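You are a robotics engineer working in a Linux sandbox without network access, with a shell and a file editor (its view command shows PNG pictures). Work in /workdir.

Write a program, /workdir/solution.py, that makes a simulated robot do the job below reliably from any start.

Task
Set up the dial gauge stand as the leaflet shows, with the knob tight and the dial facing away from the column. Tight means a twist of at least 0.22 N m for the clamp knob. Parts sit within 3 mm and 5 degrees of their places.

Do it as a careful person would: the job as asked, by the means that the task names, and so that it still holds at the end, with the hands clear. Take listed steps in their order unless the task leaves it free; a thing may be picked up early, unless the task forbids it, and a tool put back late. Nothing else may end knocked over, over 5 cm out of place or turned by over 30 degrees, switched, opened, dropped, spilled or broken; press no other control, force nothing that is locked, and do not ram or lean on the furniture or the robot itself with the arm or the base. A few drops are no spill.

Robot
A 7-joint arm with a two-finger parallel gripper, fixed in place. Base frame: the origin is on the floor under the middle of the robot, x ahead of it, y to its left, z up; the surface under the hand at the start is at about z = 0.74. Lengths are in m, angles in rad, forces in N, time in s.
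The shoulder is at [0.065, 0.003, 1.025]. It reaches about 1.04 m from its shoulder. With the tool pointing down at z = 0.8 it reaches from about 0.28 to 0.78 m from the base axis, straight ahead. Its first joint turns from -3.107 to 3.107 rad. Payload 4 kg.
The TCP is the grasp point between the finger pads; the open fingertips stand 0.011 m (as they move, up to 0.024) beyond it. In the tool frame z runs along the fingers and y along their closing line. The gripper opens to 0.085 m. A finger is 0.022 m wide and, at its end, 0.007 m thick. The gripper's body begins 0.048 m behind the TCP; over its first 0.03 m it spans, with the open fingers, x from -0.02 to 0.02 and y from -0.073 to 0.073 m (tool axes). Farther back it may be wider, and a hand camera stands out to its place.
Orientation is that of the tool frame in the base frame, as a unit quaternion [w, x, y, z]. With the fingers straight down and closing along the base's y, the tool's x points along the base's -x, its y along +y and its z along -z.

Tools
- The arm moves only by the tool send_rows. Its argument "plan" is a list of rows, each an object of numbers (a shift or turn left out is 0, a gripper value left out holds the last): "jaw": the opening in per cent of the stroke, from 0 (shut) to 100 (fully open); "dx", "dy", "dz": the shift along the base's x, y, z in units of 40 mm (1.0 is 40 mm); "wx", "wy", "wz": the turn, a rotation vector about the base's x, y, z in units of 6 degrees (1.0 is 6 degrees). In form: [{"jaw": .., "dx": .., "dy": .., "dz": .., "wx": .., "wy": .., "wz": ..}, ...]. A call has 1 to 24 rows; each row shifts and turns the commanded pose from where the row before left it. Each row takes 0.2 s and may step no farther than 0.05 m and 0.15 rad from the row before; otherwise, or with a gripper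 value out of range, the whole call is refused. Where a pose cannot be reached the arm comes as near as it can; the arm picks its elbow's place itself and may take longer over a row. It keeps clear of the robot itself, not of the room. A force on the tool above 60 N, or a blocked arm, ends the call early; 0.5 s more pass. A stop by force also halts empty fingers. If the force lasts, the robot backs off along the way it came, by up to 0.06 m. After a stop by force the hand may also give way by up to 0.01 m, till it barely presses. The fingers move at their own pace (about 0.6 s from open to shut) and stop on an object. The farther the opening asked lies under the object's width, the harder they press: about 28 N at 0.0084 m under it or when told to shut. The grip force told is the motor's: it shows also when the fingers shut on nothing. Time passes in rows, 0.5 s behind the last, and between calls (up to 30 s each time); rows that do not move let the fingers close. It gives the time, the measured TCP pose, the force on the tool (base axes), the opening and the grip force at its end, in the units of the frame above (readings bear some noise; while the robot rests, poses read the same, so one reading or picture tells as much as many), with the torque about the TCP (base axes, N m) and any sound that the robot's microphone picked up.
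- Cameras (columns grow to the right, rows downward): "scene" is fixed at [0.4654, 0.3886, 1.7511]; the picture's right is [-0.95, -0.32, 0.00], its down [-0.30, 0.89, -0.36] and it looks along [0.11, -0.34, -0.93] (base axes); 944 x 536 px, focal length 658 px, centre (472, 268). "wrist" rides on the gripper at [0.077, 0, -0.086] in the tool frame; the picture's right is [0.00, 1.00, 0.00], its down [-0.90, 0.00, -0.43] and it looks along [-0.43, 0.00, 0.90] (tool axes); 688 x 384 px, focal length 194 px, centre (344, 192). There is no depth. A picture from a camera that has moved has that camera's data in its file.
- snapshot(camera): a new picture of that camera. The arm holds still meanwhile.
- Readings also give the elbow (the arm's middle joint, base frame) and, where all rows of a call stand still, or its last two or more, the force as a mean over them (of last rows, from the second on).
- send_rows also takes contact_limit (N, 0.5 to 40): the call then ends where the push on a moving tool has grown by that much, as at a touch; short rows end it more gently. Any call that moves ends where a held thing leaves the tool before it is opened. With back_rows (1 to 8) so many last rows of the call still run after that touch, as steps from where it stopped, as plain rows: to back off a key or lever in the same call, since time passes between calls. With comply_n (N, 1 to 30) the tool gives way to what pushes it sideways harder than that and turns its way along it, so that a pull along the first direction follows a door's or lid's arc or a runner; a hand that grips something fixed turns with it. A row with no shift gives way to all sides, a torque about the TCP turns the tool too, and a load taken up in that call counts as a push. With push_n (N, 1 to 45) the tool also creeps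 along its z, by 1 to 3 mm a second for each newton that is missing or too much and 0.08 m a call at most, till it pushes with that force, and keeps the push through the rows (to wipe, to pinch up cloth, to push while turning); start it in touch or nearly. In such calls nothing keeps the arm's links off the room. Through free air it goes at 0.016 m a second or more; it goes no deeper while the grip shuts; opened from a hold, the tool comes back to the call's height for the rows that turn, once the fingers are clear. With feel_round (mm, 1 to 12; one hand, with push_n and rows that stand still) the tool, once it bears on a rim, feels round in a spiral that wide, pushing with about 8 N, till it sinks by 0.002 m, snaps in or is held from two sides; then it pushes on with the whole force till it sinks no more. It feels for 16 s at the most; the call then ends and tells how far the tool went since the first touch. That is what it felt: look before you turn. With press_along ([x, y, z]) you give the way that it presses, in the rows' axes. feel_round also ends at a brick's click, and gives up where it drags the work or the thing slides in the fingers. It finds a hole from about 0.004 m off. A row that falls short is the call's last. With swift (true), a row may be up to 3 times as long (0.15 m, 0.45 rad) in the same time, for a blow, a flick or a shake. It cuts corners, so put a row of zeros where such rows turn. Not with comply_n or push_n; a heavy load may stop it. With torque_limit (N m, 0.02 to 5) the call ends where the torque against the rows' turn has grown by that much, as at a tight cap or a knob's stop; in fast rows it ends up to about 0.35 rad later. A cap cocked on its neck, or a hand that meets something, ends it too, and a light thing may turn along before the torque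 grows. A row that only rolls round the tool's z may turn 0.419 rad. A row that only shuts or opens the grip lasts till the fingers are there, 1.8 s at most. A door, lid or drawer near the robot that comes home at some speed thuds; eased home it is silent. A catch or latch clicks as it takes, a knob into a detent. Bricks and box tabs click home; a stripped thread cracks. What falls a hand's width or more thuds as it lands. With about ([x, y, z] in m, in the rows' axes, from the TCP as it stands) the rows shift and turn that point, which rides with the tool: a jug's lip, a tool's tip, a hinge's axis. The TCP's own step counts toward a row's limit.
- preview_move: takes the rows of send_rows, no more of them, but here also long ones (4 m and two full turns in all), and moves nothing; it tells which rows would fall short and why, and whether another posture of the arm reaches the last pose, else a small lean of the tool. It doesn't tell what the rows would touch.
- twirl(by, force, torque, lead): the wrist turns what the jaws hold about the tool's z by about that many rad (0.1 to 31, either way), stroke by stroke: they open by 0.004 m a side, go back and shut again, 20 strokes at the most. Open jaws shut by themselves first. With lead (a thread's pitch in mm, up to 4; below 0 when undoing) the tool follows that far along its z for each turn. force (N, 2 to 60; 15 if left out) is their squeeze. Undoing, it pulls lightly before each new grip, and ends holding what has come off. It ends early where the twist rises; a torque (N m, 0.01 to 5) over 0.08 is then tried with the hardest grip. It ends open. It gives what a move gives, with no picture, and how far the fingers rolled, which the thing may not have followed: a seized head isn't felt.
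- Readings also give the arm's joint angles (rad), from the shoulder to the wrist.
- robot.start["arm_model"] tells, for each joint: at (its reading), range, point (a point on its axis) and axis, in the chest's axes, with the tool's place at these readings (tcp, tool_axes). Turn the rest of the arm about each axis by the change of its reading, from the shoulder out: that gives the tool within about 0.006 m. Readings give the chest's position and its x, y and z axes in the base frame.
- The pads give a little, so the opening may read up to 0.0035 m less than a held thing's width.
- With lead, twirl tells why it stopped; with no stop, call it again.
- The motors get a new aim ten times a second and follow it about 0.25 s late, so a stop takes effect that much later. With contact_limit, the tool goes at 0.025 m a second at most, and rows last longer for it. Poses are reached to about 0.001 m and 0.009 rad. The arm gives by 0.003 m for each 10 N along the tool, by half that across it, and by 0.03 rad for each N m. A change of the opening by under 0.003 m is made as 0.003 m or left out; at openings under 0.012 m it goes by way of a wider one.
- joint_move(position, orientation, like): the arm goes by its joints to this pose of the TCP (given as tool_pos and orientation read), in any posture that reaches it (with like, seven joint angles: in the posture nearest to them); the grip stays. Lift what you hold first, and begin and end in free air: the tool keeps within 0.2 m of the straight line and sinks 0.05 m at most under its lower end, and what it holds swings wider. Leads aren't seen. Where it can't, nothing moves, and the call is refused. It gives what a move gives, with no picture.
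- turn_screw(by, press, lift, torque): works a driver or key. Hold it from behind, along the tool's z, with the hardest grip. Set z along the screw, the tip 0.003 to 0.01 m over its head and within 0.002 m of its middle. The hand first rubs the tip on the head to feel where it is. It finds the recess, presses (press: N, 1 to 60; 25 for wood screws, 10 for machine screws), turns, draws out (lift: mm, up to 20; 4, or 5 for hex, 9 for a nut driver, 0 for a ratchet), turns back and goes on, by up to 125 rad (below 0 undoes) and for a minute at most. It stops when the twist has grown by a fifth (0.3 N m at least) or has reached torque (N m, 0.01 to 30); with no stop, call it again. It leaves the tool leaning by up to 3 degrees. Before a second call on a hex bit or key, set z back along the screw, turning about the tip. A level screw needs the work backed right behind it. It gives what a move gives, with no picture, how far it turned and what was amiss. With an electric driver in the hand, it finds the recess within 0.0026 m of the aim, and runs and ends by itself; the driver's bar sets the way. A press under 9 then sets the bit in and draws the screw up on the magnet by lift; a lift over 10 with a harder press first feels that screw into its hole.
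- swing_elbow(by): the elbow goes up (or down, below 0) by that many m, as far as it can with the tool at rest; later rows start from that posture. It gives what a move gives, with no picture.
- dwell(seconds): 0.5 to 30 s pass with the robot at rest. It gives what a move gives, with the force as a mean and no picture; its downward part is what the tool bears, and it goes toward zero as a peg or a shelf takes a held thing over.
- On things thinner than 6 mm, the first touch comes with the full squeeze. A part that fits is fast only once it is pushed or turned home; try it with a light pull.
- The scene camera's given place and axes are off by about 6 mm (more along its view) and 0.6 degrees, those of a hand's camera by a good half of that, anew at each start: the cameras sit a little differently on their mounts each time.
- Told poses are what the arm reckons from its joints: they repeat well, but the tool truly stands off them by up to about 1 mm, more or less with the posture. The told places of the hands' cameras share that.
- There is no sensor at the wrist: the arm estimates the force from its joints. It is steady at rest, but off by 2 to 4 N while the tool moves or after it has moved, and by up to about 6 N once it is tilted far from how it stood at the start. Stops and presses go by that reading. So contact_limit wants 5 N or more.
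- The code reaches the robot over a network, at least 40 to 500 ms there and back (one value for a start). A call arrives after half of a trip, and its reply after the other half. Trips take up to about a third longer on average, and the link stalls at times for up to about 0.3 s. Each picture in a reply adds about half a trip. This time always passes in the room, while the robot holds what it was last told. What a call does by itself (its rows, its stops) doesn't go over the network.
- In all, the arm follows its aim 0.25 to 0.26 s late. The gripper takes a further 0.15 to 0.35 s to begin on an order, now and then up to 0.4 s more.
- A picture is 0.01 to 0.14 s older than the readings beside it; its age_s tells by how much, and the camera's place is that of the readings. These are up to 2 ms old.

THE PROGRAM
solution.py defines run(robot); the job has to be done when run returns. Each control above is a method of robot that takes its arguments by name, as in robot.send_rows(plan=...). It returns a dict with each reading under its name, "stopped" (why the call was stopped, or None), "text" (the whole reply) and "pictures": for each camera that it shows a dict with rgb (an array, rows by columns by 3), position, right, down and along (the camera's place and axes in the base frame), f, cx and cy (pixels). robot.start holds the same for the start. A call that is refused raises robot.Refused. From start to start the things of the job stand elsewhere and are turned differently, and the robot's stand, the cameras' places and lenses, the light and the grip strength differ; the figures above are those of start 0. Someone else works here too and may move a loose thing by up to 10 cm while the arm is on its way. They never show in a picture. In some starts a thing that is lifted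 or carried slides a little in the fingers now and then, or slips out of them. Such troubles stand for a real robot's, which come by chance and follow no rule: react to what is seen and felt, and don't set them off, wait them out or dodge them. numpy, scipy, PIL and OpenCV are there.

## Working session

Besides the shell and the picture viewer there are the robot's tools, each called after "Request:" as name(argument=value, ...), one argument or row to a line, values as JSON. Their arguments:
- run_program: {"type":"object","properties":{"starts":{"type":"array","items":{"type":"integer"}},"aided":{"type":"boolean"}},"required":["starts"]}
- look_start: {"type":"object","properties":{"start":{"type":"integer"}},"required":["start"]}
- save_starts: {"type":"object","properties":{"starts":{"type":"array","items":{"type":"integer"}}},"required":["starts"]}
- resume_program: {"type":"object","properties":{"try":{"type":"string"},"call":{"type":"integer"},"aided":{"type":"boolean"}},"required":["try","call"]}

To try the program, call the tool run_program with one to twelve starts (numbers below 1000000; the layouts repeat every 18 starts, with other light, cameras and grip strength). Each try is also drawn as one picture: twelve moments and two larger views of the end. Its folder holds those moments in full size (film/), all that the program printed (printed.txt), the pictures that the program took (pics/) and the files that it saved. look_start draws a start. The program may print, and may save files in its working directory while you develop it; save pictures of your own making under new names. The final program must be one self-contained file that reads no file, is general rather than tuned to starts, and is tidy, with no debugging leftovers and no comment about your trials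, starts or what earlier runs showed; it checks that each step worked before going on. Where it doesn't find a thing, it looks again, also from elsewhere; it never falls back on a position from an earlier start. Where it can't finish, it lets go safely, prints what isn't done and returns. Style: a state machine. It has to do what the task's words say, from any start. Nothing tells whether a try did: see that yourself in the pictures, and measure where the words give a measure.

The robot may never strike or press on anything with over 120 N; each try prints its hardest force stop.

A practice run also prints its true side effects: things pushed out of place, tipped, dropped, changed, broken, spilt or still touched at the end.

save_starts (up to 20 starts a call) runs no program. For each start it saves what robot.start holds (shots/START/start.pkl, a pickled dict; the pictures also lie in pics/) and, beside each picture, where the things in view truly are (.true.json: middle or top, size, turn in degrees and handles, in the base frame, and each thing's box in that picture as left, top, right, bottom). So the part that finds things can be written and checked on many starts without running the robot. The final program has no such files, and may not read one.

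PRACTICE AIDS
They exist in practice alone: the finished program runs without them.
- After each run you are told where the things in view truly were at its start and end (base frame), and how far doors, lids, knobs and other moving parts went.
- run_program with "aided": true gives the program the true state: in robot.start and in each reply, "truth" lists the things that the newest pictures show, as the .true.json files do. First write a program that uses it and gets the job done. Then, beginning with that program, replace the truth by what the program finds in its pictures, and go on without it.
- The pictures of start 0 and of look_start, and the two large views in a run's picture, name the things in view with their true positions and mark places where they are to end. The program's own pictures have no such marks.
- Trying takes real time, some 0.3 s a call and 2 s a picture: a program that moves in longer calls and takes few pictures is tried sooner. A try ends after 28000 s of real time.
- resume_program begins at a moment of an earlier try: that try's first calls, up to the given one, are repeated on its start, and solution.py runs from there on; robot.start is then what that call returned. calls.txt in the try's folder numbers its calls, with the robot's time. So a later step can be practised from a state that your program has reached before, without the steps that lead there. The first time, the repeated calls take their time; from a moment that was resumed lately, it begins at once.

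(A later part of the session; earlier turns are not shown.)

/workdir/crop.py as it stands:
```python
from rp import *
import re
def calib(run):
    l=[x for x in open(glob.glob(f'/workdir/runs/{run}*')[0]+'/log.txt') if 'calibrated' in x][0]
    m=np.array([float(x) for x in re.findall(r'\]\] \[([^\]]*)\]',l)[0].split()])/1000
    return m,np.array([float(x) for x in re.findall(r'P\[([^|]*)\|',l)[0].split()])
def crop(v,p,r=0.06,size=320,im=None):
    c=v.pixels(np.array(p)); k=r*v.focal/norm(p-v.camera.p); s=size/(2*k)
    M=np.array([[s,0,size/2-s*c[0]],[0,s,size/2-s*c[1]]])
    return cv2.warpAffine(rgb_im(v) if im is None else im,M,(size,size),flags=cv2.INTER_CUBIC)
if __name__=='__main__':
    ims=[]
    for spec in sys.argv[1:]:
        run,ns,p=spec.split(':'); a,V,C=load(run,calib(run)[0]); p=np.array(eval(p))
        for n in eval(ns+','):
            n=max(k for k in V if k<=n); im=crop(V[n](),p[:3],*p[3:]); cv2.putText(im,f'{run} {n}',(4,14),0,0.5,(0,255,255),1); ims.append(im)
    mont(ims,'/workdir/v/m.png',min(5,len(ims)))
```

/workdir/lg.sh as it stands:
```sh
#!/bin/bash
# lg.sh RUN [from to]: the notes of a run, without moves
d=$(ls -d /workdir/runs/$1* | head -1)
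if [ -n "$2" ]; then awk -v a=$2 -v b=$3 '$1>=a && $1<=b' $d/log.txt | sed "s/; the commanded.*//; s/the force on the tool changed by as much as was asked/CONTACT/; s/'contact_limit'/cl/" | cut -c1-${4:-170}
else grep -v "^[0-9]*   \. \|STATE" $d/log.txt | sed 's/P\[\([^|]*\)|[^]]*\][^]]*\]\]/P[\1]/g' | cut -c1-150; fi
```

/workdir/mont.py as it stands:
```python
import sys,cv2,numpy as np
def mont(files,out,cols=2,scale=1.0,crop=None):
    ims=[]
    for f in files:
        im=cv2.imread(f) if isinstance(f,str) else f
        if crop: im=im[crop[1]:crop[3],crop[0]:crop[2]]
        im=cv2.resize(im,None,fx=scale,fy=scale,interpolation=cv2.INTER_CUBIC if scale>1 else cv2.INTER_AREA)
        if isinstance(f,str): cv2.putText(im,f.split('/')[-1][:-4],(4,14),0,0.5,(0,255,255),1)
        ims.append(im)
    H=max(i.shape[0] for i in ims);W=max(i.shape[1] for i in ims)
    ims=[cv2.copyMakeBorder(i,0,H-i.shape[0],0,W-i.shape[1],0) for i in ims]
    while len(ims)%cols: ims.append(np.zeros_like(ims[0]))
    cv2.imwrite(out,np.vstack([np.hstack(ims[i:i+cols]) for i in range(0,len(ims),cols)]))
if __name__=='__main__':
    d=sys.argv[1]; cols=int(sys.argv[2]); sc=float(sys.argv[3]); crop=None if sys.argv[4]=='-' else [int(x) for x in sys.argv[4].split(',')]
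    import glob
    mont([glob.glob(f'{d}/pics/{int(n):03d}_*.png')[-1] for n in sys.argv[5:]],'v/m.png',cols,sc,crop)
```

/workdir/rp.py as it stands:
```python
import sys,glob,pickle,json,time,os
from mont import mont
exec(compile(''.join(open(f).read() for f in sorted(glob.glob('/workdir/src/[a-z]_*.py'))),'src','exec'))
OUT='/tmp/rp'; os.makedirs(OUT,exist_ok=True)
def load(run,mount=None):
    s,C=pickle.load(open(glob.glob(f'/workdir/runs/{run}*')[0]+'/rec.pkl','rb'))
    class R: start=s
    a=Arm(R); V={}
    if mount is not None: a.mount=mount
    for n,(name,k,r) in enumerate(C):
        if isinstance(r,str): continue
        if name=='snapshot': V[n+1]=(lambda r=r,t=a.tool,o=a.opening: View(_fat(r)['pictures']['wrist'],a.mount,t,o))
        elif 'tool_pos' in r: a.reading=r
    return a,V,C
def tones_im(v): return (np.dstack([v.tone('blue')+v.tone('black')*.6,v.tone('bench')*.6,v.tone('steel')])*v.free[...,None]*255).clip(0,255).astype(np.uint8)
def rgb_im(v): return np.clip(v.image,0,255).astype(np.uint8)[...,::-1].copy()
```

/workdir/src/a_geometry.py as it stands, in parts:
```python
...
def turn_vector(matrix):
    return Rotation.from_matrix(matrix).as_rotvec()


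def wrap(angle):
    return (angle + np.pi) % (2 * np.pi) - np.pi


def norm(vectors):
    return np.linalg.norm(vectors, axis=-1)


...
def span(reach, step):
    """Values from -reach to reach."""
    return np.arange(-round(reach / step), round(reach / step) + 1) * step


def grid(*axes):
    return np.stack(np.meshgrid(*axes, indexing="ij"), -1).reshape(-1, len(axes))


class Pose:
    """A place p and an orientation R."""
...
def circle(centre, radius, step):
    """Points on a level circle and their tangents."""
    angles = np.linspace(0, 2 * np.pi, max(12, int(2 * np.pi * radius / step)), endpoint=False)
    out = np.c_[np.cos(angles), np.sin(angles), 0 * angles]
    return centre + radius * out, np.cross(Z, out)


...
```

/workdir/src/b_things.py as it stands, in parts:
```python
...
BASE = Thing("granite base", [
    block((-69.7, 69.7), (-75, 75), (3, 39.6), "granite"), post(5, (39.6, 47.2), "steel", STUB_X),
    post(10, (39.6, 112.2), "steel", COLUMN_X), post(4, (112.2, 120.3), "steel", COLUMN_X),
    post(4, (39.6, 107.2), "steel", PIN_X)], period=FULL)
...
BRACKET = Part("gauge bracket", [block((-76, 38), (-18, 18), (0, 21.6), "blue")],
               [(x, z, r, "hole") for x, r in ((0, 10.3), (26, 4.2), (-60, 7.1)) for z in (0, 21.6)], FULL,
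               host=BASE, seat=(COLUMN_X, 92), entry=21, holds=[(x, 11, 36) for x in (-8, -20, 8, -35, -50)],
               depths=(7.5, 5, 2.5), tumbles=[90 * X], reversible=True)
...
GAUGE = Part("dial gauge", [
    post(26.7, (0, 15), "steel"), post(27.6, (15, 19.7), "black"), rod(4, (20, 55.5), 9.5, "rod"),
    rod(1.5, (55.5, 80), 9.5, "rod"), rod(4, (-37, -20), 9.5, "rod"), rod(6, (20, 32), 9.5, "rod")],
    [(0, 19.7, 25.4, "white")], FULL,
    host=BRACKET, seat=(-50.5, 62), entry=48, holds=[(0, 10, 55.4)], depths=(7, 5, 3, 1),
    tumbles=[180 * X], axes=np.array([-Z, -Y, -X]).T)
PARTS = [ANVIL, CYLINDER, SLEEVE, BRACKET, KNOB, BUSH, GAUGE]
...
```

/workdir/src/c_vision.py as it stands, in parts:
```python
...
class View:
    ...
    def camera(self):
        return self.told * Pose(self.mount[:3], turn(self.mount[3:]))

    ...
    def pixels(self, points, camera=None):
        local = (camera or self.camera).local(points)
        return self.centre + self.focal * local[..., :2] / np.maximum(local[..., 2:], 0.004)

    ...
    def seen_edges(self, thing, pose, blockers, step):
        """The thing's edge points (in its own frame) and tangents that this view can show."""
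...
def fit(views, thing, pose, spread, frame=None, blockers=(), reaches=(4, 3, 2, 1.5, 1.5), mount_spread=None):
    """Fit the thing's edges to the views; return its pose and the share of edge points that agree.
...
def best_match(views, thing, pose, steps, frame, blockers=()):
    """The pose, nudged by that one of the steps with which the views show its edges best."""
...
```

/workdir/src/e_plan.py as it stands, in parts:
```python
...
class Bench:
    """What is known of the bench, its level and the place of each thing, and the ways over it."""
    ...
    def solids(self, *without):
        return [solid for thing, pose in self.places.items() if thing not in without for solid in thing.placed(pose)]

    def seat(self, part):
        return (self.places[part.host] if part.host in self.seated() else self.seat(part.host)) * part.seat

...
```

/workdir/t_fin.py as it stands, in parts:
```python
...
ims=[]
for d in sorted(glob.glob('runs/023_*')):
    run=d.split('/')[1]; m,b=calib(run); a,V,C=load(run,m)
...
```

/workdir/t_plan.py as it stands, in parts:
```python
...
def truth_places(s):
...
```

```bash
cd /workdir; ./lg.sh 023_start60 168 226 190 | grep -v "STATE\|askew"; echo; ./lg.sh 023_start64 180 226 190 | grep -v "STATE"
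```

```text
168   . send_rows 1x[0 0 0]  [0.6525 0.1407 0.8801] F [0.8 -1.6 0.5] w 0.0337 0 t 493.9 
169   . send_rows 3x[-0.2 -0.4 21.3]  [0.6525 0.141 0.8963] F [0.2 -2.2 -1.5] w 0.0337 0.2 t 495 
170 stand 0.7893 [ 0.52 -0.17  0.  ] 0.0007635
170 bracket 0.7136 [ 0.   -0.16  0.  ] -0.01709
170 on seat flanged bush 0.7424 [0.   0.   0.72] [0. 0. 0.]
170 plan fit 2.242 P[0.7918 0.0251 0.7643|x [-0.87  0.42 -0.26] z [ 0.23 -0.11 -0.97]] P[0.6378 0.1404 0.8974|x [0.26 0.   0.97] z [ 0.97  0.   -0.26]]
171   . send_rows 1x[0 0 0]  [0.6525 0.1409 0.8958] F [0 -2.1 -1.3] w 0.0677 0 t 497.3 
172   . send_rows 1x[ 0.  0. 20.]  [0.6523 0.1408 0.9162] F [0.9 -0.9 -1.6] w 0.0677 0 t 499.8 
173   . joint_move   [0.785 0.0281 0.8917] F [1 -1.8 -1.3] w 0.0677 0.1 t 508.5 
174   . send_rows 4x[   0.    0. -100.] {cl: 10} [0.7849 0.0282 0.7915] F [1.6 0.1 -0.1] w 0.0677 0 t 513.1 
175 hover 0.6433 4.288 [ 0.95 -0.98  0.  ] -2.596
175 dial 0.7157 23.75 6.649
176   . send_rows 1x[ 1.2 -0.5  0. ]  [0.7862 0.0281 0.7918] F [-0.3 -0.7 -1.6] w 0.0677 0.1 t 514.2 
177   . send_rows 10x[  6.5  -3.5 -27.6] {cl: 8} [0.7924 0.0261 0.7723] F [-0.4 -0.5 2.4] w 0.0681 0.8 t 517 stopped in row 10: CONTACT
178   . send_rows 3x[-4.7  2.5 19.8]  [0.7865 0.0277 0.7906] F [0.8 -0.4 -2.2] w 0.0677 0.2 t 518.1 
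178 SETBACK the fingers met something
179   . send_rows 1x[0 0 0]  [0.7865 0.0279 0.7906] F [0.9 -0.4 -2] w 0.0851 0 t 519.3 
180   . send_rows 3x[ 0.  0. 50.]  [0.7867 0.0277 0.8399] F [1.9 -1.1 -2.5] w 0.0851 0 t 521.4 
181   . joint_move   [0.786 0.0228 0.8465] F [-0.1 -1.1 0] w 0.0851 0.1 t 529.2 
183   . joint_move   [0.7532 -0.0139 0.83] F [1.9 0.5 -1.1] w 0.0851 0 t 535 
184 on seat dial gauge 0 [0. 0. 0.] [0. 0. 0.]
184 sight dial gauge 0.7814 P[0.7947 0.0236 0.7394|x [-0.62 -0.79  0.  ] z [0. 0. 1.]] [0.7814 0.2719 0 0.6283 0.3027 0 0]
184 dial 0.9565 21.81 4.805
184 plan park 2.504 P[0.7907 0.0231 0.7643|x [0.96 0.12 0.26] z [ 0.26  0.03 -0.97]] P[0.5590 -0.0362 0.7643|x [ 0.25 -0.93  0.26] z [ 0.07 -0.25 -0.97]]
185   . send_rows 1x[0 0 0]  [0.7531 -0.0142 0.8295] F [2.5 1.1 -0.9] w 0.0673 0.1 t 544.1 
186   . send_rows 1x[ 0.  0. 20.]  [0.7533 -0.0143 0.8492] F [2.5 1.9 -0.6] w 0.0673 0.2 t 545.6 
187   . joint_move   [0.7832 0.0222 0.842] F [0.1 -1 -1] w 0.0673 0.1 t 550.3 
188   . send_rows 3x[  0.   0. -50.] {cl: 10} [0.7832 0.0221 0.7917] F [1.7 -0.7 0.3] w 0.0673 0.1 t 552.8 
189 hover 0.8703 1.753 [-0.18 -0.03  0.  ] 1.34
189 dial 0.965 27.15 6.058
190   . send_rows 1x[-0.1 -0.3  0. ]  [0.7833 0.0221 0.7921] F [0.8 -0.4 -0.7] w 0.0673 0 t 553.8 
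191   . send_rows 10x[  7.4   1.1 -27.8] {cl: 8} [0.7896 0.0228 0.7639] F [1 -1 -0.9] w 0.0673 0 t 556.4 
192   . send_rows 1x[0 0 0]  [0.7899 0.0232 0.7636] F [1.7 -0.4 -0.7] w 0.0551 21.8 t 558 
193 grasped 0.7105 0.0551 [ 0.83  0.08 -0.45] [-0.1   0.08  0.41]
194   . send_rows 4x[ 0.  0. 25.]  [0.7903 0.0231 0.7891] F [1.3 0.3 -3.6] w 0.0551 22.3 t 559.6 
195   . send_rows 3x[ 0.  0. 50.]  [0.7901 0.0227 0.8388] F [2.3 -0.8 -3.9] w 0.0551 21.7 t 561.5 
196   . joint_move   [0.5589 -0.036 0.8542] F [0 -1.8 -1.1] w 0.0551 21.8 t 567.4 
197   . send_rows 3x[  0.   0. -70.] {cl: 10} [0.5591 -0.0355 0.7836] F [-0.2 -2 -1.4] w 0.0551 21.6 t 570.7 
198   . send_rows 24x[  0.   0. -28.] {cl: 6} [0.5591 -0.0352 0.7635] F [-0.3 -1.9 -0.8] w 0.0551 21.9 t 575.5 stopped in row 21: CONTACT
199   . send_rows 1x[0 0 0]  [0.5591 -0.0352 0.7636] F [0.2 -2 -1.1] w 0.0677 0 t 576.5 
200   . send_rows 4x[-1.7  7.6 28.3]  [0.5572 -0.0276 0.7918] F [0.9 -2.1 -1.8] w 0.0677 0.1 t 577.8 
201   . send_rows 1x[0 0 0]  [0.5573 -0.0277 0.7918] F [0.6 -1.9 -2.1] w 0.0851 0 t 579 
202   . send_rows 2x[ 0.  0. 35.]  [0.5572 -0.0276 0.8271] F [-0.6 0 -1.6] w 0.0851 0 t 580.4 
203   . joint_move   [0.5603 -0.04 0.8477] F [0.6 -0.9 -0.6] w 0.0851 0 t 590.3 
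205   . joint_move   [0.5605 -0.0396 0.8469] F [0.8 -1 -2.3] w 0.0851 0.1 t 600.1 
206 on seat dial gauge 0 [0. 0. 0.] [0. 0. 0.]
206 sight dial gauge 0.7363 P[0.5603 -0.0400 0.7394|x [-0.86  0.52  0.  ] z [0. 0. 1.]] [0.7363 0.2822 0 0.5204 0.2728 0 0]
206 dial 0.9242 24.25 5.203
206 plan fit 1.629 P[0.5603 -0.0400 0.7628|x [ 0.86 -0.52  0.  ] z [ 0.  0. -1.]] P[0.6393 0.1404 0.8934|x [ 0. -0.  1.] z [1. 0. 0.]]
207   . send_rows 1x[0 0 0]  [0.5605 -0.0396 0.8468] F [1 -0.8 -2.4] w 0.0673 0.1 t 604.9 
208   . joint_move   [0.5605 -0.04 0.8388] F [0.6 -1.2 -1.1] w 0.0673 0 t 608.9 
209   . send_rows 3x[  0.   0. -50.] {cl: 10} [0.5605 -0.0398 0.7883] F [0.6 -1.8 0.2] w 0.0673 0.1 t 611.5 
210 hover 0.7507 1.119 [-0.64  0.04  0.  ] 0.4738
210 dial 0.8587 15.19 4.573
211   . send_rows 1x[-0.6  0.   0. ]  [0.5604 -0.0398 0.7884] F [0.8 -2.2 0] w 0.0673 0.1 t 612.6 
212   . send_rows 9x[  0.    0.  -25.7] {cl: 8} [0.5596 -0.0396 0.7624] F [2.8 -1.4 -0.1] w 0.0673 0.1 t 615 
213   . send_rows 1x[0 0 0]  [0.5596 -0.0394 0.7626] F [2.8 -1 0.1] w 0.0559 22.2 t 616.6 
214 grasped 0.7857 0.0559 [ 0.06  0.12 -0.18] [-0.03 -0.11 -0.69]
215   . send_rows 4x[ 0.  0. 25.]  [0.5598 -0.0395 0.7875] F [1 -1.1 -1.9] w 0.0559 21.5 t 618.2 
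216   . send_rows 3x[ 0.  0. 70.]  [0.5599 -0.0396 0.8569] F [1.5 -1.7 -3.3] w 0.0559 22.3 t 623.4 
217   . joint_move   [0.6393 0.1409 1.158] F [-0.7 3.7 -1.6] w 0.0555 21.4 t 630 
218   . send_rows 9x[   0.    0. -200.] {cl: 10} [0.6387 0.14 0.957] F [-1 3.9 -2.1] w 0.0555 21.1 t 638.6 
219 held 0.7922 0.3607 5.27 [-0.03 -0.06 -2.26] [ 3.39 -0.73  0.05]
219 stand 0.9736 [-0.61 -0.48  0.  ] -0.4336
219 align [ 0.21  0.07 61.87] [ 3.39 -0.75  0.21]
220   . send_rows 3x[-0.2  0.1 -6.6] {cl: 8} [0.6389 0.1404 0.9509] F [-1.6 3 -1.9] w 0.0555 21.3 t 640.6 
221   . send_rows 24x[  0.    0.  -28.3] {cl: 7} [0.6389 0.1403 0.9228] F [0.6 1.8 -2.3] w 0.0555 21.3 t 646 
222   . send_rows 24x[  0.    0.  -28.3] {cl: 7} [0.6393 0.1405 0.8959] F [-1.1 2.5 2.4] w 0.0555 21.4 t 651.3 
223   . send_rows 2x[ 0.   0.  -2.4] {cl: 7} [0.6397 0.1404 0.8957] F [-1.4 2.3 4.8] w 0.0555 21.7 t 652.2 
223 seating 0.01751 [-1.4  2.3  4.8] [-0.33 0.02 -0.01]
223 seated 0.01751 [-1.4  2.3  4.8]
224   . send_rows 1x[0 0 0]  [0.6397 0.1405 0.8955] F [-0.9 2.7 -0.9] w 0.0673 0 t 653.8 
225   . send_rows 4x[-25.8  -0.1   3.9]  [0.613 0.1407 0.895] F [0.1 2.8 -2.3] w 0.0673 0 t 655.1 
226 on seat dial gauge 0.7193 [-0.    0.07  0.81] [0.   0.   0.38]

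180 held 0.6343 0.2796 9.566 [3.18 0.31 0.61] [-4.44 -3.07  0.07]
180 stand 0.7315 [ 1.03 -0.43  0.  ] 0.1227
180 align [ 2.76  0.53 65.14] [-4.44 -3.07  0.02]
181   . send_rows 3x[-2.3 -1.2 -8.6] {cl: 8} [0.6327 -0.0089 0.9584] F [-3.6 -0.9 -0.7] w 0.0556 29.1 t 509.9 
182 held 0.7359 0.6254 2.417 [ 0.34 -0.22  0.27] [-0.57  1.8   0.16]
182 stand 0.6939 [ 0.55 -0.5   0.  ] 0.02245
182 align [ 0.12  0.01 54.96] [-0.58  1.79  0.15]
183   . send_rows 1x[-0.4 -0.  -0.9] {cl: 8} [0.6316 -0.0093 0.9577] F [-2.5 -0.5 -0.5] w 0.0556 29.9 t 511.6 
184   . send_rows 24x[  0.    0.  -28.4] {cl: 7} [0.632 -0.0097 0.9282] F [-3.5 -0.4 -0.4] w 0.0556 29.4 t 517.1 
185   . send_rows 24x[  0.    0.  -28.4] {cl: 7} [0.6331 -0.0097 0.9012] F [-5.5 -0.5 3.9] w 0.0556 29.7 t 522.5 
186   . send_rows 2x[ 0.   0.  -2.4] {cl: 7} [0.6329 -0.0097 0.9012] F [-2.8 0 5.5] w 0.0556 29.7 t 523.4 
186 seating -1.171 [-2.8  0.   5.5] [-0.13 -0.4 -0.11]
186 seated -1.171 [-2.8  0.   5.5]
187   . send_rows 1x[0 0 0]  [0.6328 -0.0097 0.9009] F [-3.2 -0.2 0.8] w 0.0681 0.1 t 525.9 
188   . send_rows 4x[-23.5  -1.4  16.6]  [0.6087 -0.0108 0.9144] F [-2.7 0.1 1.3] w 0.0681 0 t 527.2 
189 on seat dial gauge 0.7546 [ 0.    0.04 -0.62] [0.   0.   0.24]
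190   . send_rows 3x[ 0.  0. 70.]  [0.6086 -0.0109 0.9845] F [-2.9 -1.6 0.2] w 0.0681 0.1 t 529.2 
191   . joint_move   [0.6151 0.0171 1.002] F [-2 -1.4 0.4] w 0.0681 0 t 536.4 
192 on seat dial gauge 0.605 [-0.02  0.7   0.07] [0.   0.   4.04]
192 dial 0.6188 22.53 6.633
192 plan fit 0.008739 P[0.6530 -0.0081 0.9071|x [1.   0.06 0.  ] z [ 0.  0. -1.]] P[0.6530 -0.0081 0.9071|x [ 1.   -0.01  0.  ] z [ 0.  0. -1.]]
193   . send_rows 1x[0 0 0]  [0.6151 0.017 1.002] F [-2 -1.3 0.4] w 0.0681 0.1 t 537.5 
194   . joint_move   [0.6531 -0.0081 0.9605] F [-1 -0.4 0.8] w 0.0681 0.1 t 544.2 
195 hover 0.6862 2.659 [-0.7  -0.35  0.  ] -3.689
195 dial -0.4059 0.4935 0.5726
196   . send_rows 1x[-0.7  0.3  0. ]  [0.6525 -0.0069 0.9605] F [-1.3 -1.3 1.2] w 0.0681 0 t 545.3 
197   . send_rows 18x[  0.   0. -53.] {cl: 8} [0.6525 -0.0082 0.9078] F [-0.9 -0.7 0.9] w 0.0681 0.1 t 549.4 
198   . send_rows 1x[0 0 0]  [0.6525 -0.0082 0.9079] F [-1 -0.9 1] w 0.0559 29.9 t 551.3 
199 grasped 0.5576 0.0559 [-0.52 -0.24  0.78] [ 0.23  0.11 -3.14]
200   . send_rows 1x[0. 0. 0.]  [0.6524 -0.0089 0.9078] F [-1.2 -0.1 1.2] w 0.0559 29.8 t 552.2 
201   . send_rows 4x[ 0.  0. -4.] {cl: 7} [0.6523 -0.0084 0.9079] F [-2.3 -1 6.9] w 0.0559 29.3 t 553.6 
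201 seating 0.07344 [-2.3 -1.   6.9] [0.13 -0.15 0.07]
201 seated 0.07344 [-2.3 -1.   6.9]
202   . send_rows 1x[0 0 0]  [0.6524 -0.0082 0.908] F [-1 -0.4 0.9] w 0.0681 0.1 t 555.2 
203   . send_rows 8x[ 0.1 -0.4 57. ]  [0.6522 -0.0081 0.961] F [-1.1 -0.1 -0.3] w 0.0681 0.1 t 557.3 
204 on seat dial gauge 0.5728 [-0.03  0.81  0.1 ] [0.   0.   4.64]
205   . send_rows 1x[0 0 0]  [0.6521 -0.0081 0.9606] F [-1.1 0 -0.3] w 0.0848 0.1 t 558.7 
206   . joint_move   [0.6542 -0.0078 0.9943] F [-1 -0.6 -0.2] w 0.0848 0 t 563.7 
208   . joint_move   [0.6543 -0.0073 0.9941] F [-1.9 -0.5 1] w 0.0848 0 t 573.2 
209 on seat dial gauge 0.6478 [-0.01  0.52  3.66] [0. 0. 3.]
209 sight dial gauge 0.6478 P[0.6630 -0.0077 0.8974|x [ 0.  0. -1.] z [-1.   -0.05  0.  ]] [0 0 0 0 0 0 0.6478]
209 dial 0.03311 14.68 10.72
209 plan fit 0.006936 P[0.6530 -0.0081 0.9107|x [1.   0.05 0.  ] z [ 0.  0. -1.]] P[0.6530 -0.0081 0.9071|x [ 1.   -0.01  0.  ] z [ 0.  0. -1.]]
210   . send_rows 1x[0 0 0]  [0.6543 -0.0074 0.9941] F [-1.8 -0.5 1] w 0.0681 0 t 575.5 
211   . joint_move   [0.653 -0.0079 0.9636] F [-1.6 -0.4 0.8] w 0.0681 0.1 t 580.9 
212 hover 0.6157 2.605 [2.41 0.81 0.  ] -0.1127
212 dial -0.3955 0.6472 0.6006
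213   . send_rows 1x[2.4 0.8 0. ]  [0.6556 -0.0072 0.9637] F [-2.2 -0.8 2.2] w 0.0681 0.2 t 581.9 
214   . send_rows 18x[  0.   0. -53.] {cl: 8} [0.6556 -0.0071 0.9114] F [-0.7 -0.7 1.3] w 0.0681 0.1 t 586.1 
215   . send_rows 1x[0 0 0]  [0.6555 -0.0074 0.9112] F [-0.7 -0.9 1.5] w 0.0559 30.8 t 588 
216 grasped 0.3039 0.0559 [ 0.15 -0.55  0.44] [ 0.23 -0.1   2.04]
217   . send_rows 1x[-0.  0.  0.]  [0.6554 -0.0075 0.9112] F [-0.3 -1.6 1.5] w 0.0559 29.6 t 588.9 
218   . send_rows 7x[ 0.   0.  -7.7] {cl: 7} [0.6555 -0.0075 0.9112] F [-0.7 -1 1.7] w 0.0559 29.5 t 590.6 stopped in row 6: CONTACT
218 seating 3.667 [-0.7 -1.   1.7] [0.17 -0.29 0.06]
219   . send_rows 10x[ 0.1 -0.2 -9.7] {cl: 16} [0.6557 -0.0076 0.9112] F [-5.1 -0.9 15.8] w 0.0559 29.6 t 593.2 
219 seating 3.688 [-5.1 -0.9 15.8] [0.18 -0.03 0.04]
219 seated 3.688 [-5.1 -0.9 15.8]
220   . send_rows 1x[0 0 0]  [0.6555 -0.0076 0.9111] F [-0.6 -0.7 1.6] w 0.0671 0.1 t 594.8 
221   . send_rows 7x[-0.1  0.1 52.4]  [0.6551 -0.0076 0.9537] F [-1.7 -1.2 0.6] w 0.0671 0.1 t 596.7 
222 on seat dial gauge 0.4948 [-0.01 -0.44  0.53] [ 0.    0.   -2.52]
223   . joint_move   [0.6152 0.0169 1.001] F [-1.2 0 1] w 0.0671 0.1 t 604.1 
224 on seat dial gauge 0.6816 [-0.   -0.21 -0.17] [ 0.    0.   -1.18]
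224 dial 0.6516 25.36 5.58
224 cpu 50.85
```

```bash
cd /workdir; cat > t_yaw.py <<'E'
from rp import *
from crop import calib,crop
ims=[]
def meas(v,B,spread,reaches=(3,2,1.5,1.5),yaw=0.6,sh=0):
    part=GAUGE; seat=B.seat(part); others,frame=B.solids(part),Pose(seat(part.holds[0]))
    pose=best_match([v],part,seat,grid(span(sh,0.001),span(sh,0.001),np.arange(0,0.0251,0.001),[0],[0],span(yaw,0.04)),frame,others)
    pose,share=fit([v],part,pose,spread,frame,others,reaches=reaches)
    return '%5.1f (%.2f) %s'%(np.degrees(turn_vector(pose.R@seat.R.T))[2],share,((pose(part.holds[0])-frame.p)*1000).round(1)),pose
for d in sorted(glob.glob('runs/023_*')):
    run=d.split('/')[1]; m,b=calib(run); a,V,C=load(run,m)
    B=Bench(a); B.places[BASE]=Pose(b)
    for p in PARTS: B.places[p]=B.seat(p)
    for n in sorted(V)[-2:] if '64' not in run else (189,192,195,199,204,207,209,212,216,222,224):
        v=V[n]()
        A,_=meas(v,B,[0,0,.002,0,0,.06]); Bq,pose=meas(v,B,[.002,.002,.002,0,0,.06]); Cq,_=meas(v,B,[.002,.002,.002,0,0,.06],(4,3,2,1.5,1,1))
        print(run[-2:],n,A,'|',Bq,'|',Cq)
        if '64' in run:
            im=rgb_im(v); im=crop(v,pose(GAUGE.middle),0.045,390); 
            P=v.pixels(pose(v.seen_edges(GAUGE,pose,B.solids(GAUGE),0.002)[0])); c=v.pixels(pose(GAUGE.middle)); s=390/(2*0.045*v.focal/norm(pose(GAUGE.middle)-v.camera.p))
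            for q in (P-c)*s+195: cv2.circle(im,tuple(np.rint(q).astype(int)),1,(0,0,255),-1)
            cv2.putText(im,f'{n}',(4,14),0,0.5,(0,255,255),1); ims.append(im)
mont(ims,'/workdir/v/m.png',4)
E
python t_yaw.py
```

```text
54 220  -2.2 (0.65) [0.  0.  0.1] |   0.2 (0.78) [ 0.5  0.6 -0.1] |  -0.1 (0.79) [0.2 0.6 0. ]
54 223  -0.9 (0.75) [ 0.  -0.  -0.1] |  -0.1 (0.77) [ 0.1  0.3 -0. ] |  -0.1 (0.83) [0.  0.3 0. ]
55 190  -2.7 (0.59) [0.  0.  0.3] |  -0.7 (0.79) [0.8 0.4 0. ] |  -0.7 (0.80) [0.6 0.4 0.1]
55 193  -0.1 (0.72) [0.  0.  0.2] |  -0.2 (0.71) [0.2 0.2 0.3] |  -0.4 (0.72) [0.1 0.2 0.4]
56 170   0.6 (0.70) [0.  0.  0.5] |  -0.4 (0.93) [ 1.9 -0.3  0.6] |   0.3 (0.94) [ 2.1 -0.2  0.6]
56 173   0.1 (0.74) [ 0.  -0.   0.7] |   1.0 (0.74) [ 0.9 -0.1 -0.1] |   1.0 (0.77) [ 0.8 -0.   0.1]
57 210  -2.4 (0.61) [0.  0.  1.3] |  -0.8 (0.80) [1.5 0.4 0.6] |  -1.0 (0.82) [1.5 0.4 0.6]
57 213  -0.8 (0.69) [0. 0. 1.] |   0.3 (0.72) [1.2 0.1 0.1] |   0.2 (0.77) [1.1 0.1 0.2]
58 213   2.7 (0.58) [0. 0. 0.] |   1.4 (0.68) [ 1.5 -0.9 -1.9] |  -0.0 (0.73) [-0.  -1.1  0.3]
58 216   3.3 (0.57) [ 0.  0. -0.] |   2.1 (0.66) [ 1.9 -1.3 -1.7] |   0.2 (0.75) [ 0.1 -1.  -0.1]
59 171   3.3 (0.57) [ 0.   0.  -0.2] |   0.4 (0.80) [ 0.9 -0.9 -0.6] |   0.4 (0.83) [ 0.8 -1.  -0.5]
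59 174   2.9 (0.59) [ 0.   0.  -0.2] |   0.8 (0.77) [ 0.5 -1.1 -0.7] |   0.7 (0.85) [ 0.5 -1.1 -0.7]
60 226   0.7 (0.69) [0.  0.  0.9] |  -0.2 (0.77) [ 0.6 -0.3  0.6] |  -0.2 (0.78) [ 0.4 -0.3  0.7]
60 229  -0.0 (0.71) [0.  0.  0.6] |  -0.2 (0.72) [ 0.  -0.1  0.6] |  -0.1 (0.74) [-0.  -0.1  0.6]
61 225  -3.0 (0.56) [ 0.   0.  -0.3] |  -0.1 (0.69) [ 0.5  0.8 -0.5] |  -0.2 (0.71) [ 0.4  0.8 -0.4]
61 228  -0.2 (0.66) [0.  0.  0.2] |   0.1 (0.66) [ 0.8 -0.1 -0.5] |   0.3 (0.69) [ 0.4  0.2 -0.2]
62 169  -0.1 (0.72) [0.  0.  0.2] |   0.6 (0.79) [ 0.6  0.1 -0.2] |   0.6 (0.80) [ 0.6  0.1 -0.2]
62 172   0.8 (0.82) [0.  0.  0.3] |   0.4 (0.83) [ 0.7 -0.5 -0.4] |   0.4 (0.87) [ 0.8 -0.5 -0.4]
63 170  -1.0 (0.66) [0.  0.  0.1] |  -0.2 (0.76) [ 0.7  0.5 -0.8] |  -0.2 (0.81) [ 0.7  0.4 -0.8]
63 173  -0.2 (0.74) [0.  0.  0.1] |   0.3 (0.73) [ 0.9 -0.1 -0.7] |   0.2 (0.84) [ 0.8 -0.1 -0.6]
64 189  -0.3 (0.75) [ 0.  -0.   0.1] |  -0.5 (0.76) [ 0.3 -0.1 -0.3] |  -0.6 (0.79) [ 0.3 -0.1 -0.3]
64 192   1.2 (0.68) [0.  0.  0.3] |   1.1 (0.68) [-0.  -0.2  0.3] |   0.8 (0.70) [-0.2 -0.1  0.5]
64 195   0.6 (0.63) [0.  0.  0.3] |   0.2 (0.67) [-0.5  0.5 -0.5] |   0.1 (0.67) [-0.5  0.5 -0.6]
64 199   7.6 (0.40) [0.  0.  0.4] |   2.9 (0.56) [-0.6  1.5  0.1] |   3.0 (0.56) [-0.5  1.5  0.1]
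64 204   2.2 (0.58) [ 0.   0.  -0.2] |   3.1 (0.65) [-0.5  0.6 -1.3] |   3.2 (0.65) [-0.5  0.6 -1.3]
64 207   3.6 (0.66) [0.  0.  2.3] |   3.0 (0.83) [0.1 2.1 3.6] |   3.1 (0.77) [-0.1  1.3  2.1]
64 209   3.7 (0.65) [0.  0.  1.1] |   2.5 (0.79) [ 0.8 -0.7  3.2] |   2.5 (0.79) [ 0.8 -0.4  2.6]
64 212   4.3 (0.56) [ 0.  -0.  -0.5] |   3.1 (0.68) [-0.3  0.7 -0.7] |   3.2 (0.67) [-0.3  0.7 -0.8]
64 216   1.1 (0.40) [0.  0.  0.6] |   0.7 (0.56) [-0.7  0.9 -0.1] |   0.4 (0.59) [-0.6  1.  -0. ]
64 222  -3.6 (0.51) [ 0.   0.  -0.2] |  -2.2 (0.64) [-0.1  1.2 -0.8] |  -2.3 (0.64) [-0.1  1.2 -0.8]
64 224  -2.7 (0.71) [0.  0.  0.3] |  -1.5 (0.67) [0.3 0.3 0.1] |  -1.8 (0.75) [0.2 0.3 0.2]
65 195  -1.6 (0.67) [ 0.   0.  -0.1] |  -0.1 (0.74) [ 1.1  0.4 -1.1] |  -0.1 (0.79) [ 1.   0.4 -1.1]
65 198  -0.2 (0.76) [0.  0.  0.4] |   0.4 (0.74) [ 1.1 -0.2 -0.5] |   0.4 (0.82) [ 0.9 -0.1 -0.4]
```

View /workdir/v/m.png

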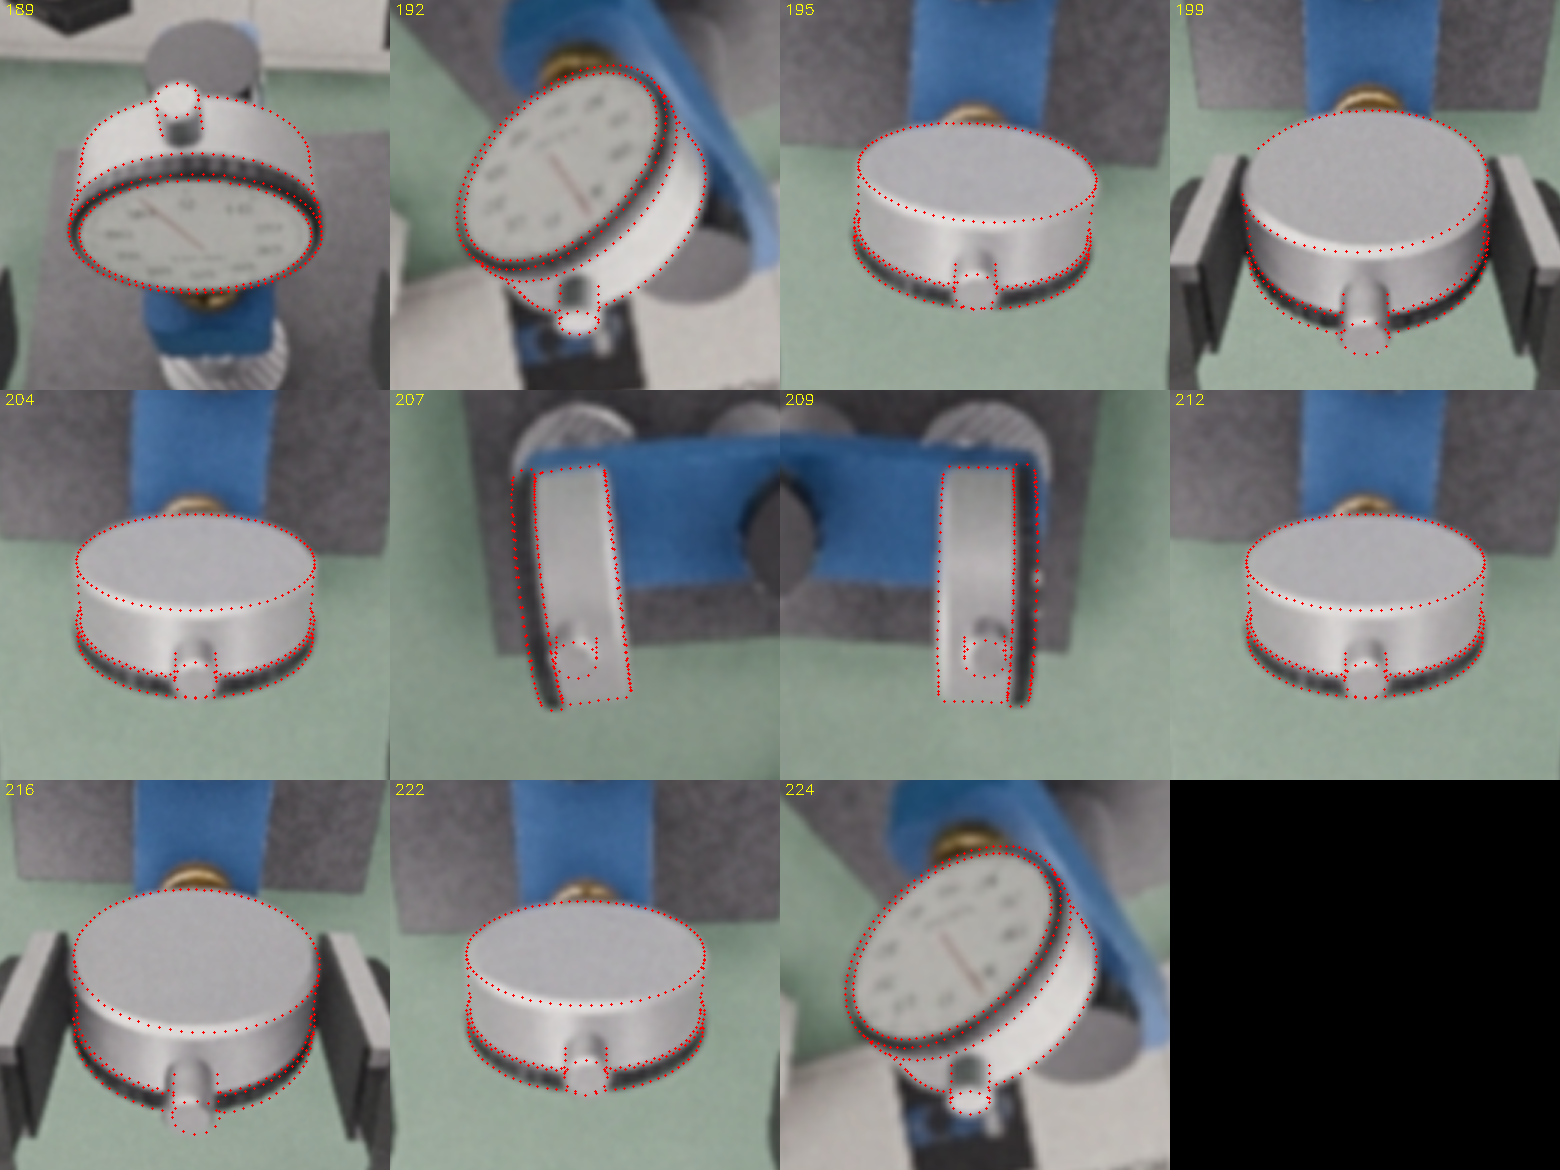

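```bash
cd /workdir; cat > t_j3.py <<'E'
from rp import *
run=sys.argv[1]
a,V,C=load(run,np.zeros(6))
for n in range(int(sys.argv[2]),int(sys.argv[3])):
    name,k,r=C[n-1]
    if name=='snapshot': continue
    t=Pose(r['tool_pos'],Rotation.from_quat(np.roll(r['orientation'],-1)).as_matrix())
    rows=k.get('plan',[])
    print(n,name,'yaw %.2f'%np.degrees(np.arctan2(t.R[1,0],t.R[0,0])),'asked %.2f'%(6*sum(w.get('wz',0) for w in rows)),r['moment'])
E
python t_j3.py 023_start64 193 223
```

```text
193 send_rows yaw 148.45 asked 0.00 [0.05, -0.18, 0.05]
194 joint_move yaw 3.78 asked 0.00 [0.11, -0.19, -0.02]
196 send_rows yaw 0.23 asked -3.69 [0.24, -0.28, -0.06]
197 send_rows yaw 0.23 asked 0.00 [0.04, -0.17, 0.07]
198 send_rows yaw 0.23 asked 0.00 [0.08, -0.19, 0.04]
200 send_rows yaw 2.75 asked 2.60 [0.09, -0.21, 0.06]
201 send_rows yaw 2.75 asked 0.00 [0.13, -0.15, 0.07]
202 send_rows yaw 2.75 asked 0.00 [0.14, -0.26, 0.06]
203 send_rows yaw 2.75 asked 0.11 [-0.08, -0.23, -0.12]
205 send_rows yaw 2.75 asked 0.00 [-0.08, -0.23, -0.12]
206 joint_move yaw 85.06 asked 0.00 [0.06, -0.22, -0.1]
208 joint_move yaw -86.60 asked 0.00 [0.12, -0.34, 0.01]
210 send_rows yaw -86.51 asked 0.00 [0.17, -0.33, 0.02]
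211 joint_move yaw 2.75 asked 0.00 [0.17, -0.23, -0.02]
213 send_rows yaw 2.75 asked -0.11 [0.24, -0.32, 0.01]
214 send_rows yaw 2.75 asked 0.00 [0.22, -0.23, 0.09]
215 send_rows yaw 2.75 asked 0.00 [0.22, -0.21, 0.07]
217 send_rows yaw -2.75 asked -5.10 [0.12, -0.31, 0.05]
218 send_rows yaw -2.64 asked 0.00 [0.17, -0.29, 0.06]
219 send_rows yaw -2.64 asked -0.11 [0.18, -0.03, 0.04]
220 send_rows yaw -2.64 asked 0.00 [0.19, -0.21, 0.04]
221 send_rows yaw -2.64 asked -0.00 [0.25, -0.32, -0.15]
```

```bash
cd /workdir; grep "sight dial" runs/023_start60/log.txt | cut -c1-160; ls runs/023_start60/ov | tr '\n' ' '; python - <<'E'
import cv2,glob
from mont import mont
fs=sorted(glob.glob('/workdir/runs/023_start60/ov/175*')+glob.glob('/workdir/runs/023_start60/ov/184*')+glob.glob('/workdir/runs/023_start60/ov/189*'))
ims=[cv2.resize(i,None,fx=500/max(i.shape),fy=500/max(i.shape)) for i in map(cv2.imread,fs)]
mont(ims,'/workdir/v/m.png',3)
E
```

```text
27 sight dial gauge 0.5781 P[0.7954 0.0234 0.7394|x [ 0.9  -0.43  0.  ] z [0. 0. 1.]] [0.5781]
184 sight dial gauge 0.7814 P[0.7947 0.0236 0.7394|x [-0.62 -0.79  0.  ] z [0. 0. 1.]] [0.7814 0.2719 0 0.6283 0.3027 0 0]
206 sight dial gauge 0.7363 P[0.5603 -0.0400 0.7394|x [-0.86  0.52  0.  ] z [0. 0. 1.]] [0.7363 0.2822 0 0.5204 0.2728 0 0]
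027_find.jpg 031_hover.jpg 035_grasp.jpg 040_align.jpg 045_check.jpg 050_hover.jpg 065_find.jpg 070_hover.jpg 074_grasp.jpg 079_align.jpg 084_check.jpg 089_hover.jpg 093_grasp.jpg 098_align.jpg 105_check.jpg 110_hover.jpg 114_grasp.jpg 119_align.jpg 121_align.jpg 127_check.jpg 132_hover.jpg 136_grasp.jpg 141_align.jpg 150_check.jpg 155_hover.jpg 159_grasp.jpg 164_align.jpg 170_check.jpg 175_hover.jpg 184_find.jpg 189_hover.jpg 193_grasp.jpg 206_find.jpg 210_hover.jpg 214_grasp.jpg 219_align.jpg 226_check.jpg 229_finish.jpg 
```

View /workdir/v/m.png

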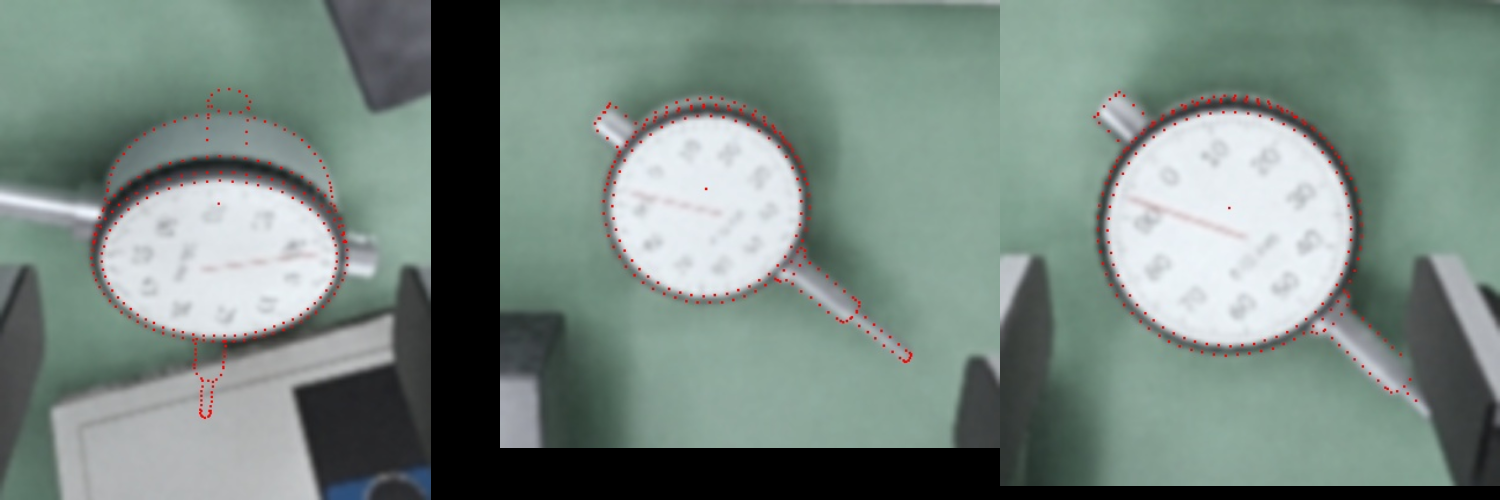

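```bash
cd /workdir; cat t_rec.py | head -30; cat > t_sv.py <<'E'
from t_rec import *
import re
for nm,th in (('dial gauge',GAUGE),('gauge bracket',BRACKET)):
  out=[]
  for d in sorted(glob.glob('runs/02[0-9]_*')):
    s=int(d.split('start')[1])%18
    if not os.path.exists(d+'/log.txt'): continue
    L=[l for l in open(d+'/log.txt') if ' sight '+nm in l]
    if not L or int(L[0].split()[0])>32 or 'P[' not in L[0]: continue
    m=float(L[0].split()[3]); p=np.array(re.findall(r'P\[([^|]*)\|',L[0])[0].split(),float); x=np.array(re.findall(r'x \[([^\]]*)\]',L[0])[0].split(),float)
    T=truth_places(s)[th]
    out.append((m,d[5:],s,(norm((T.p-p)[:2])*1000).round(1),np.degrees(wrap(np.arctan2(x[1],x[0])-np.arctan2(T.R[1,0],T.R[0,0]))).round()))
  for o in sorted(out)[:14]: print(*o)
  print('bad',[o for o in out if abs(o[4])>8],len(out))
E
python t_sv.py
```

```text
from t_plan import *
def sample(b,part,rng,resting,reach=.85):
    p0=b.places[part](part.middle); p1=b.seat(part).p
    for _ in range(100):
        c=p0+rng.uniform(0,reach)*(p1-p0)*rng.choice([0,1,1])+rng.normal(0,.025,3); c[2]=b.level
        for host in (BASE,REST):
            top=host.placed(b.places[host])[0]
            if top.distance(np.r_[c[:2],top.pose.p[2]])<-.003: c[2]=top.pose.p[2]+top.half[2]
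        pose=Pose(c,turn(rng.uniform(0,FULL)*Z))*resting; pose=pose.shifted((c-pose(part.middle))*FLAT)
        for k in range(12):
            f=lambda q: clearance(q(part.skin)+.001*Z,b.solids(part))
            if f(pose)>0: return pose
            pose=max((pose.shifted(.003*turn(a*Z)@X) for a in np.arange(8)*np.pi/4),key=f)
def chain(b,part,pose):
    steps=''
    for k in range(5):
        b.places[part]=pose
        p=b.plan_fitting(part,pose)
        if p and not (part is GAUGE and norm(turn_vector(p.goal.R@b.seat(part).R.T))>.01): return steps+'F'
        if p: steps+='T'; pose=p.goal; continue
        p=b.plan_parking(part,pose,b.free_spot(part,pose,[V()]))
        if p: steps+='P%d'%np.degrees(tilt(p.goal)); pose=p.goal.shifted((b.level-p.goal(part.skin)[:,2].min())*Z); continue
        p=b.plan_push(part,pose)
        if p: steps+='S'; pose=pose.shifted(p[1]*(1-.008/norm(p[1]))); continue
        return steps+'-NONE'
    return steps+'-LONG'
if __name__=='__main__':
  rng=np.random.default_rng(int(sys.argv[1])); N=int(sys.argv[2])
  for part in PARTS:
    if sys.argv[3:] and part.name.split()[-1] not in sys.argv[3:]: continueTraceback (most recent call last):
  File "/workdir/t_sv.py", line 10, in <module>
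    m=float(L[0].split()[3]); p=np.array(re.findall(r'P\[([^|]*)\|',L[0])[0].split(),float); x=np.array(re.findall(r'x \[([^\]]*)\]',L[0])[0].split(),float)
ValueError: could not convert string to float: 'gauge'
```

```bash
cd /workdir; sed -i 's/L\[0\].split()\[3\]/L[0].split()[4]/' t_sv.py; python t_sv.py; head -20 t_plan.py
```

```text
0.4934 022_start41 5 0.9 2.0
0.5781 023_start60 6 0.6 102.0
0.5998 022_start38 2 1.0 -1.0
0.6003 023_start64 10 0.9 0.0
0.602 021_start45 9 0.6 1.0
0.6073 022_start49 13 0.4 0.0
0.6164 022_start43 7 0.7 0.0
0.6169 023_start61 7 2.0 2.0
0.6228 021_start41 5 1.4 2.0
0.6315 021_start46 10 1.8 1.0
0.6379 022_start46 10 1.7 1.0
0.6389 023_start59 5 1.0 0.0
0.6491 022_start52 16 1.1 0.0
0.6519 021_start39 3 2.5 -2.0
bad [(0.5781, '023_start60', 6, np.float64(0.6), np.float64(102.0))] 36
0.6908 022_start48 12 0.3 -1.0
0.7386 021_start41 5 0.9 -0.0
0.7625 022_start41 5 0.8 -0.0
0.8199 023_start61 7 1.2 1.0
0.8237 021_start43 7 0.6 1.0
0.8245 022_start43 7 1.5 0.0
0.8413 023_start64 10 2.0 0.0
0.843 022_start51 15 0.8 -0.0
0.8431 023_start60 6 1.8 0.0
0.8505 021_start38 2 1.8 -0.0
0.8516 022_start38 2 1.7 -0.0
0.8625 021_start40 4 0.5 0.0
0.8719 023_start56 2 1.7 0.0
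0.8854 022_start40 4 0.4 0.0
bad [] 36
import sys,glob,pickle,json,time
exec(''.join(open(f).read() for f in sorted(glob.glob('/workdir/src/[a-z]_*.py'))))
def truth_places(s):
    T={}
    for f in glob.glob(f'shots/{s}/pics/*.true.json')+glob.glob(f'shots/{s}/*.true.json'):
        j=json.load(open(f)); j=j if isinstance(j,list) else j.get('things',j)
        for t in j: T.setdefault(t['name'],t)
    import os
    if os.path.exists(f'runs/008_start{s}/log.pkl'):
        for l in pickle.load(open(f'runs/008_start{s}/log.pkl','rb')):
            for t in l[3]: T.setdefault(t['name'],t)
    P={}
    for th in PARTS+[BASE,REST,LEAFLET]:
        t=T.get({BASE:'granite stand base',LEAFLET:'gauge stand leaflet'}.get(th,th.name))
        if not t: continue
        yaw=np.radians(t['yaw']+{BRACKET:90,GAUGE:-90,BASE:90,LEAFLET:90}.get(th,0)); 
        if th is LEAFLET: yaw=wrap(2*yaw)/2
        p=Pose([*t['centre'][:2],t['foot_top_z'][0]],turn(yaw*Z))
        P[th]=p*Pose([{BRACKET:.019,GAUGE:-.0215,LEAFLET:-.0965}.get(th,0),0,0])
    return P
```

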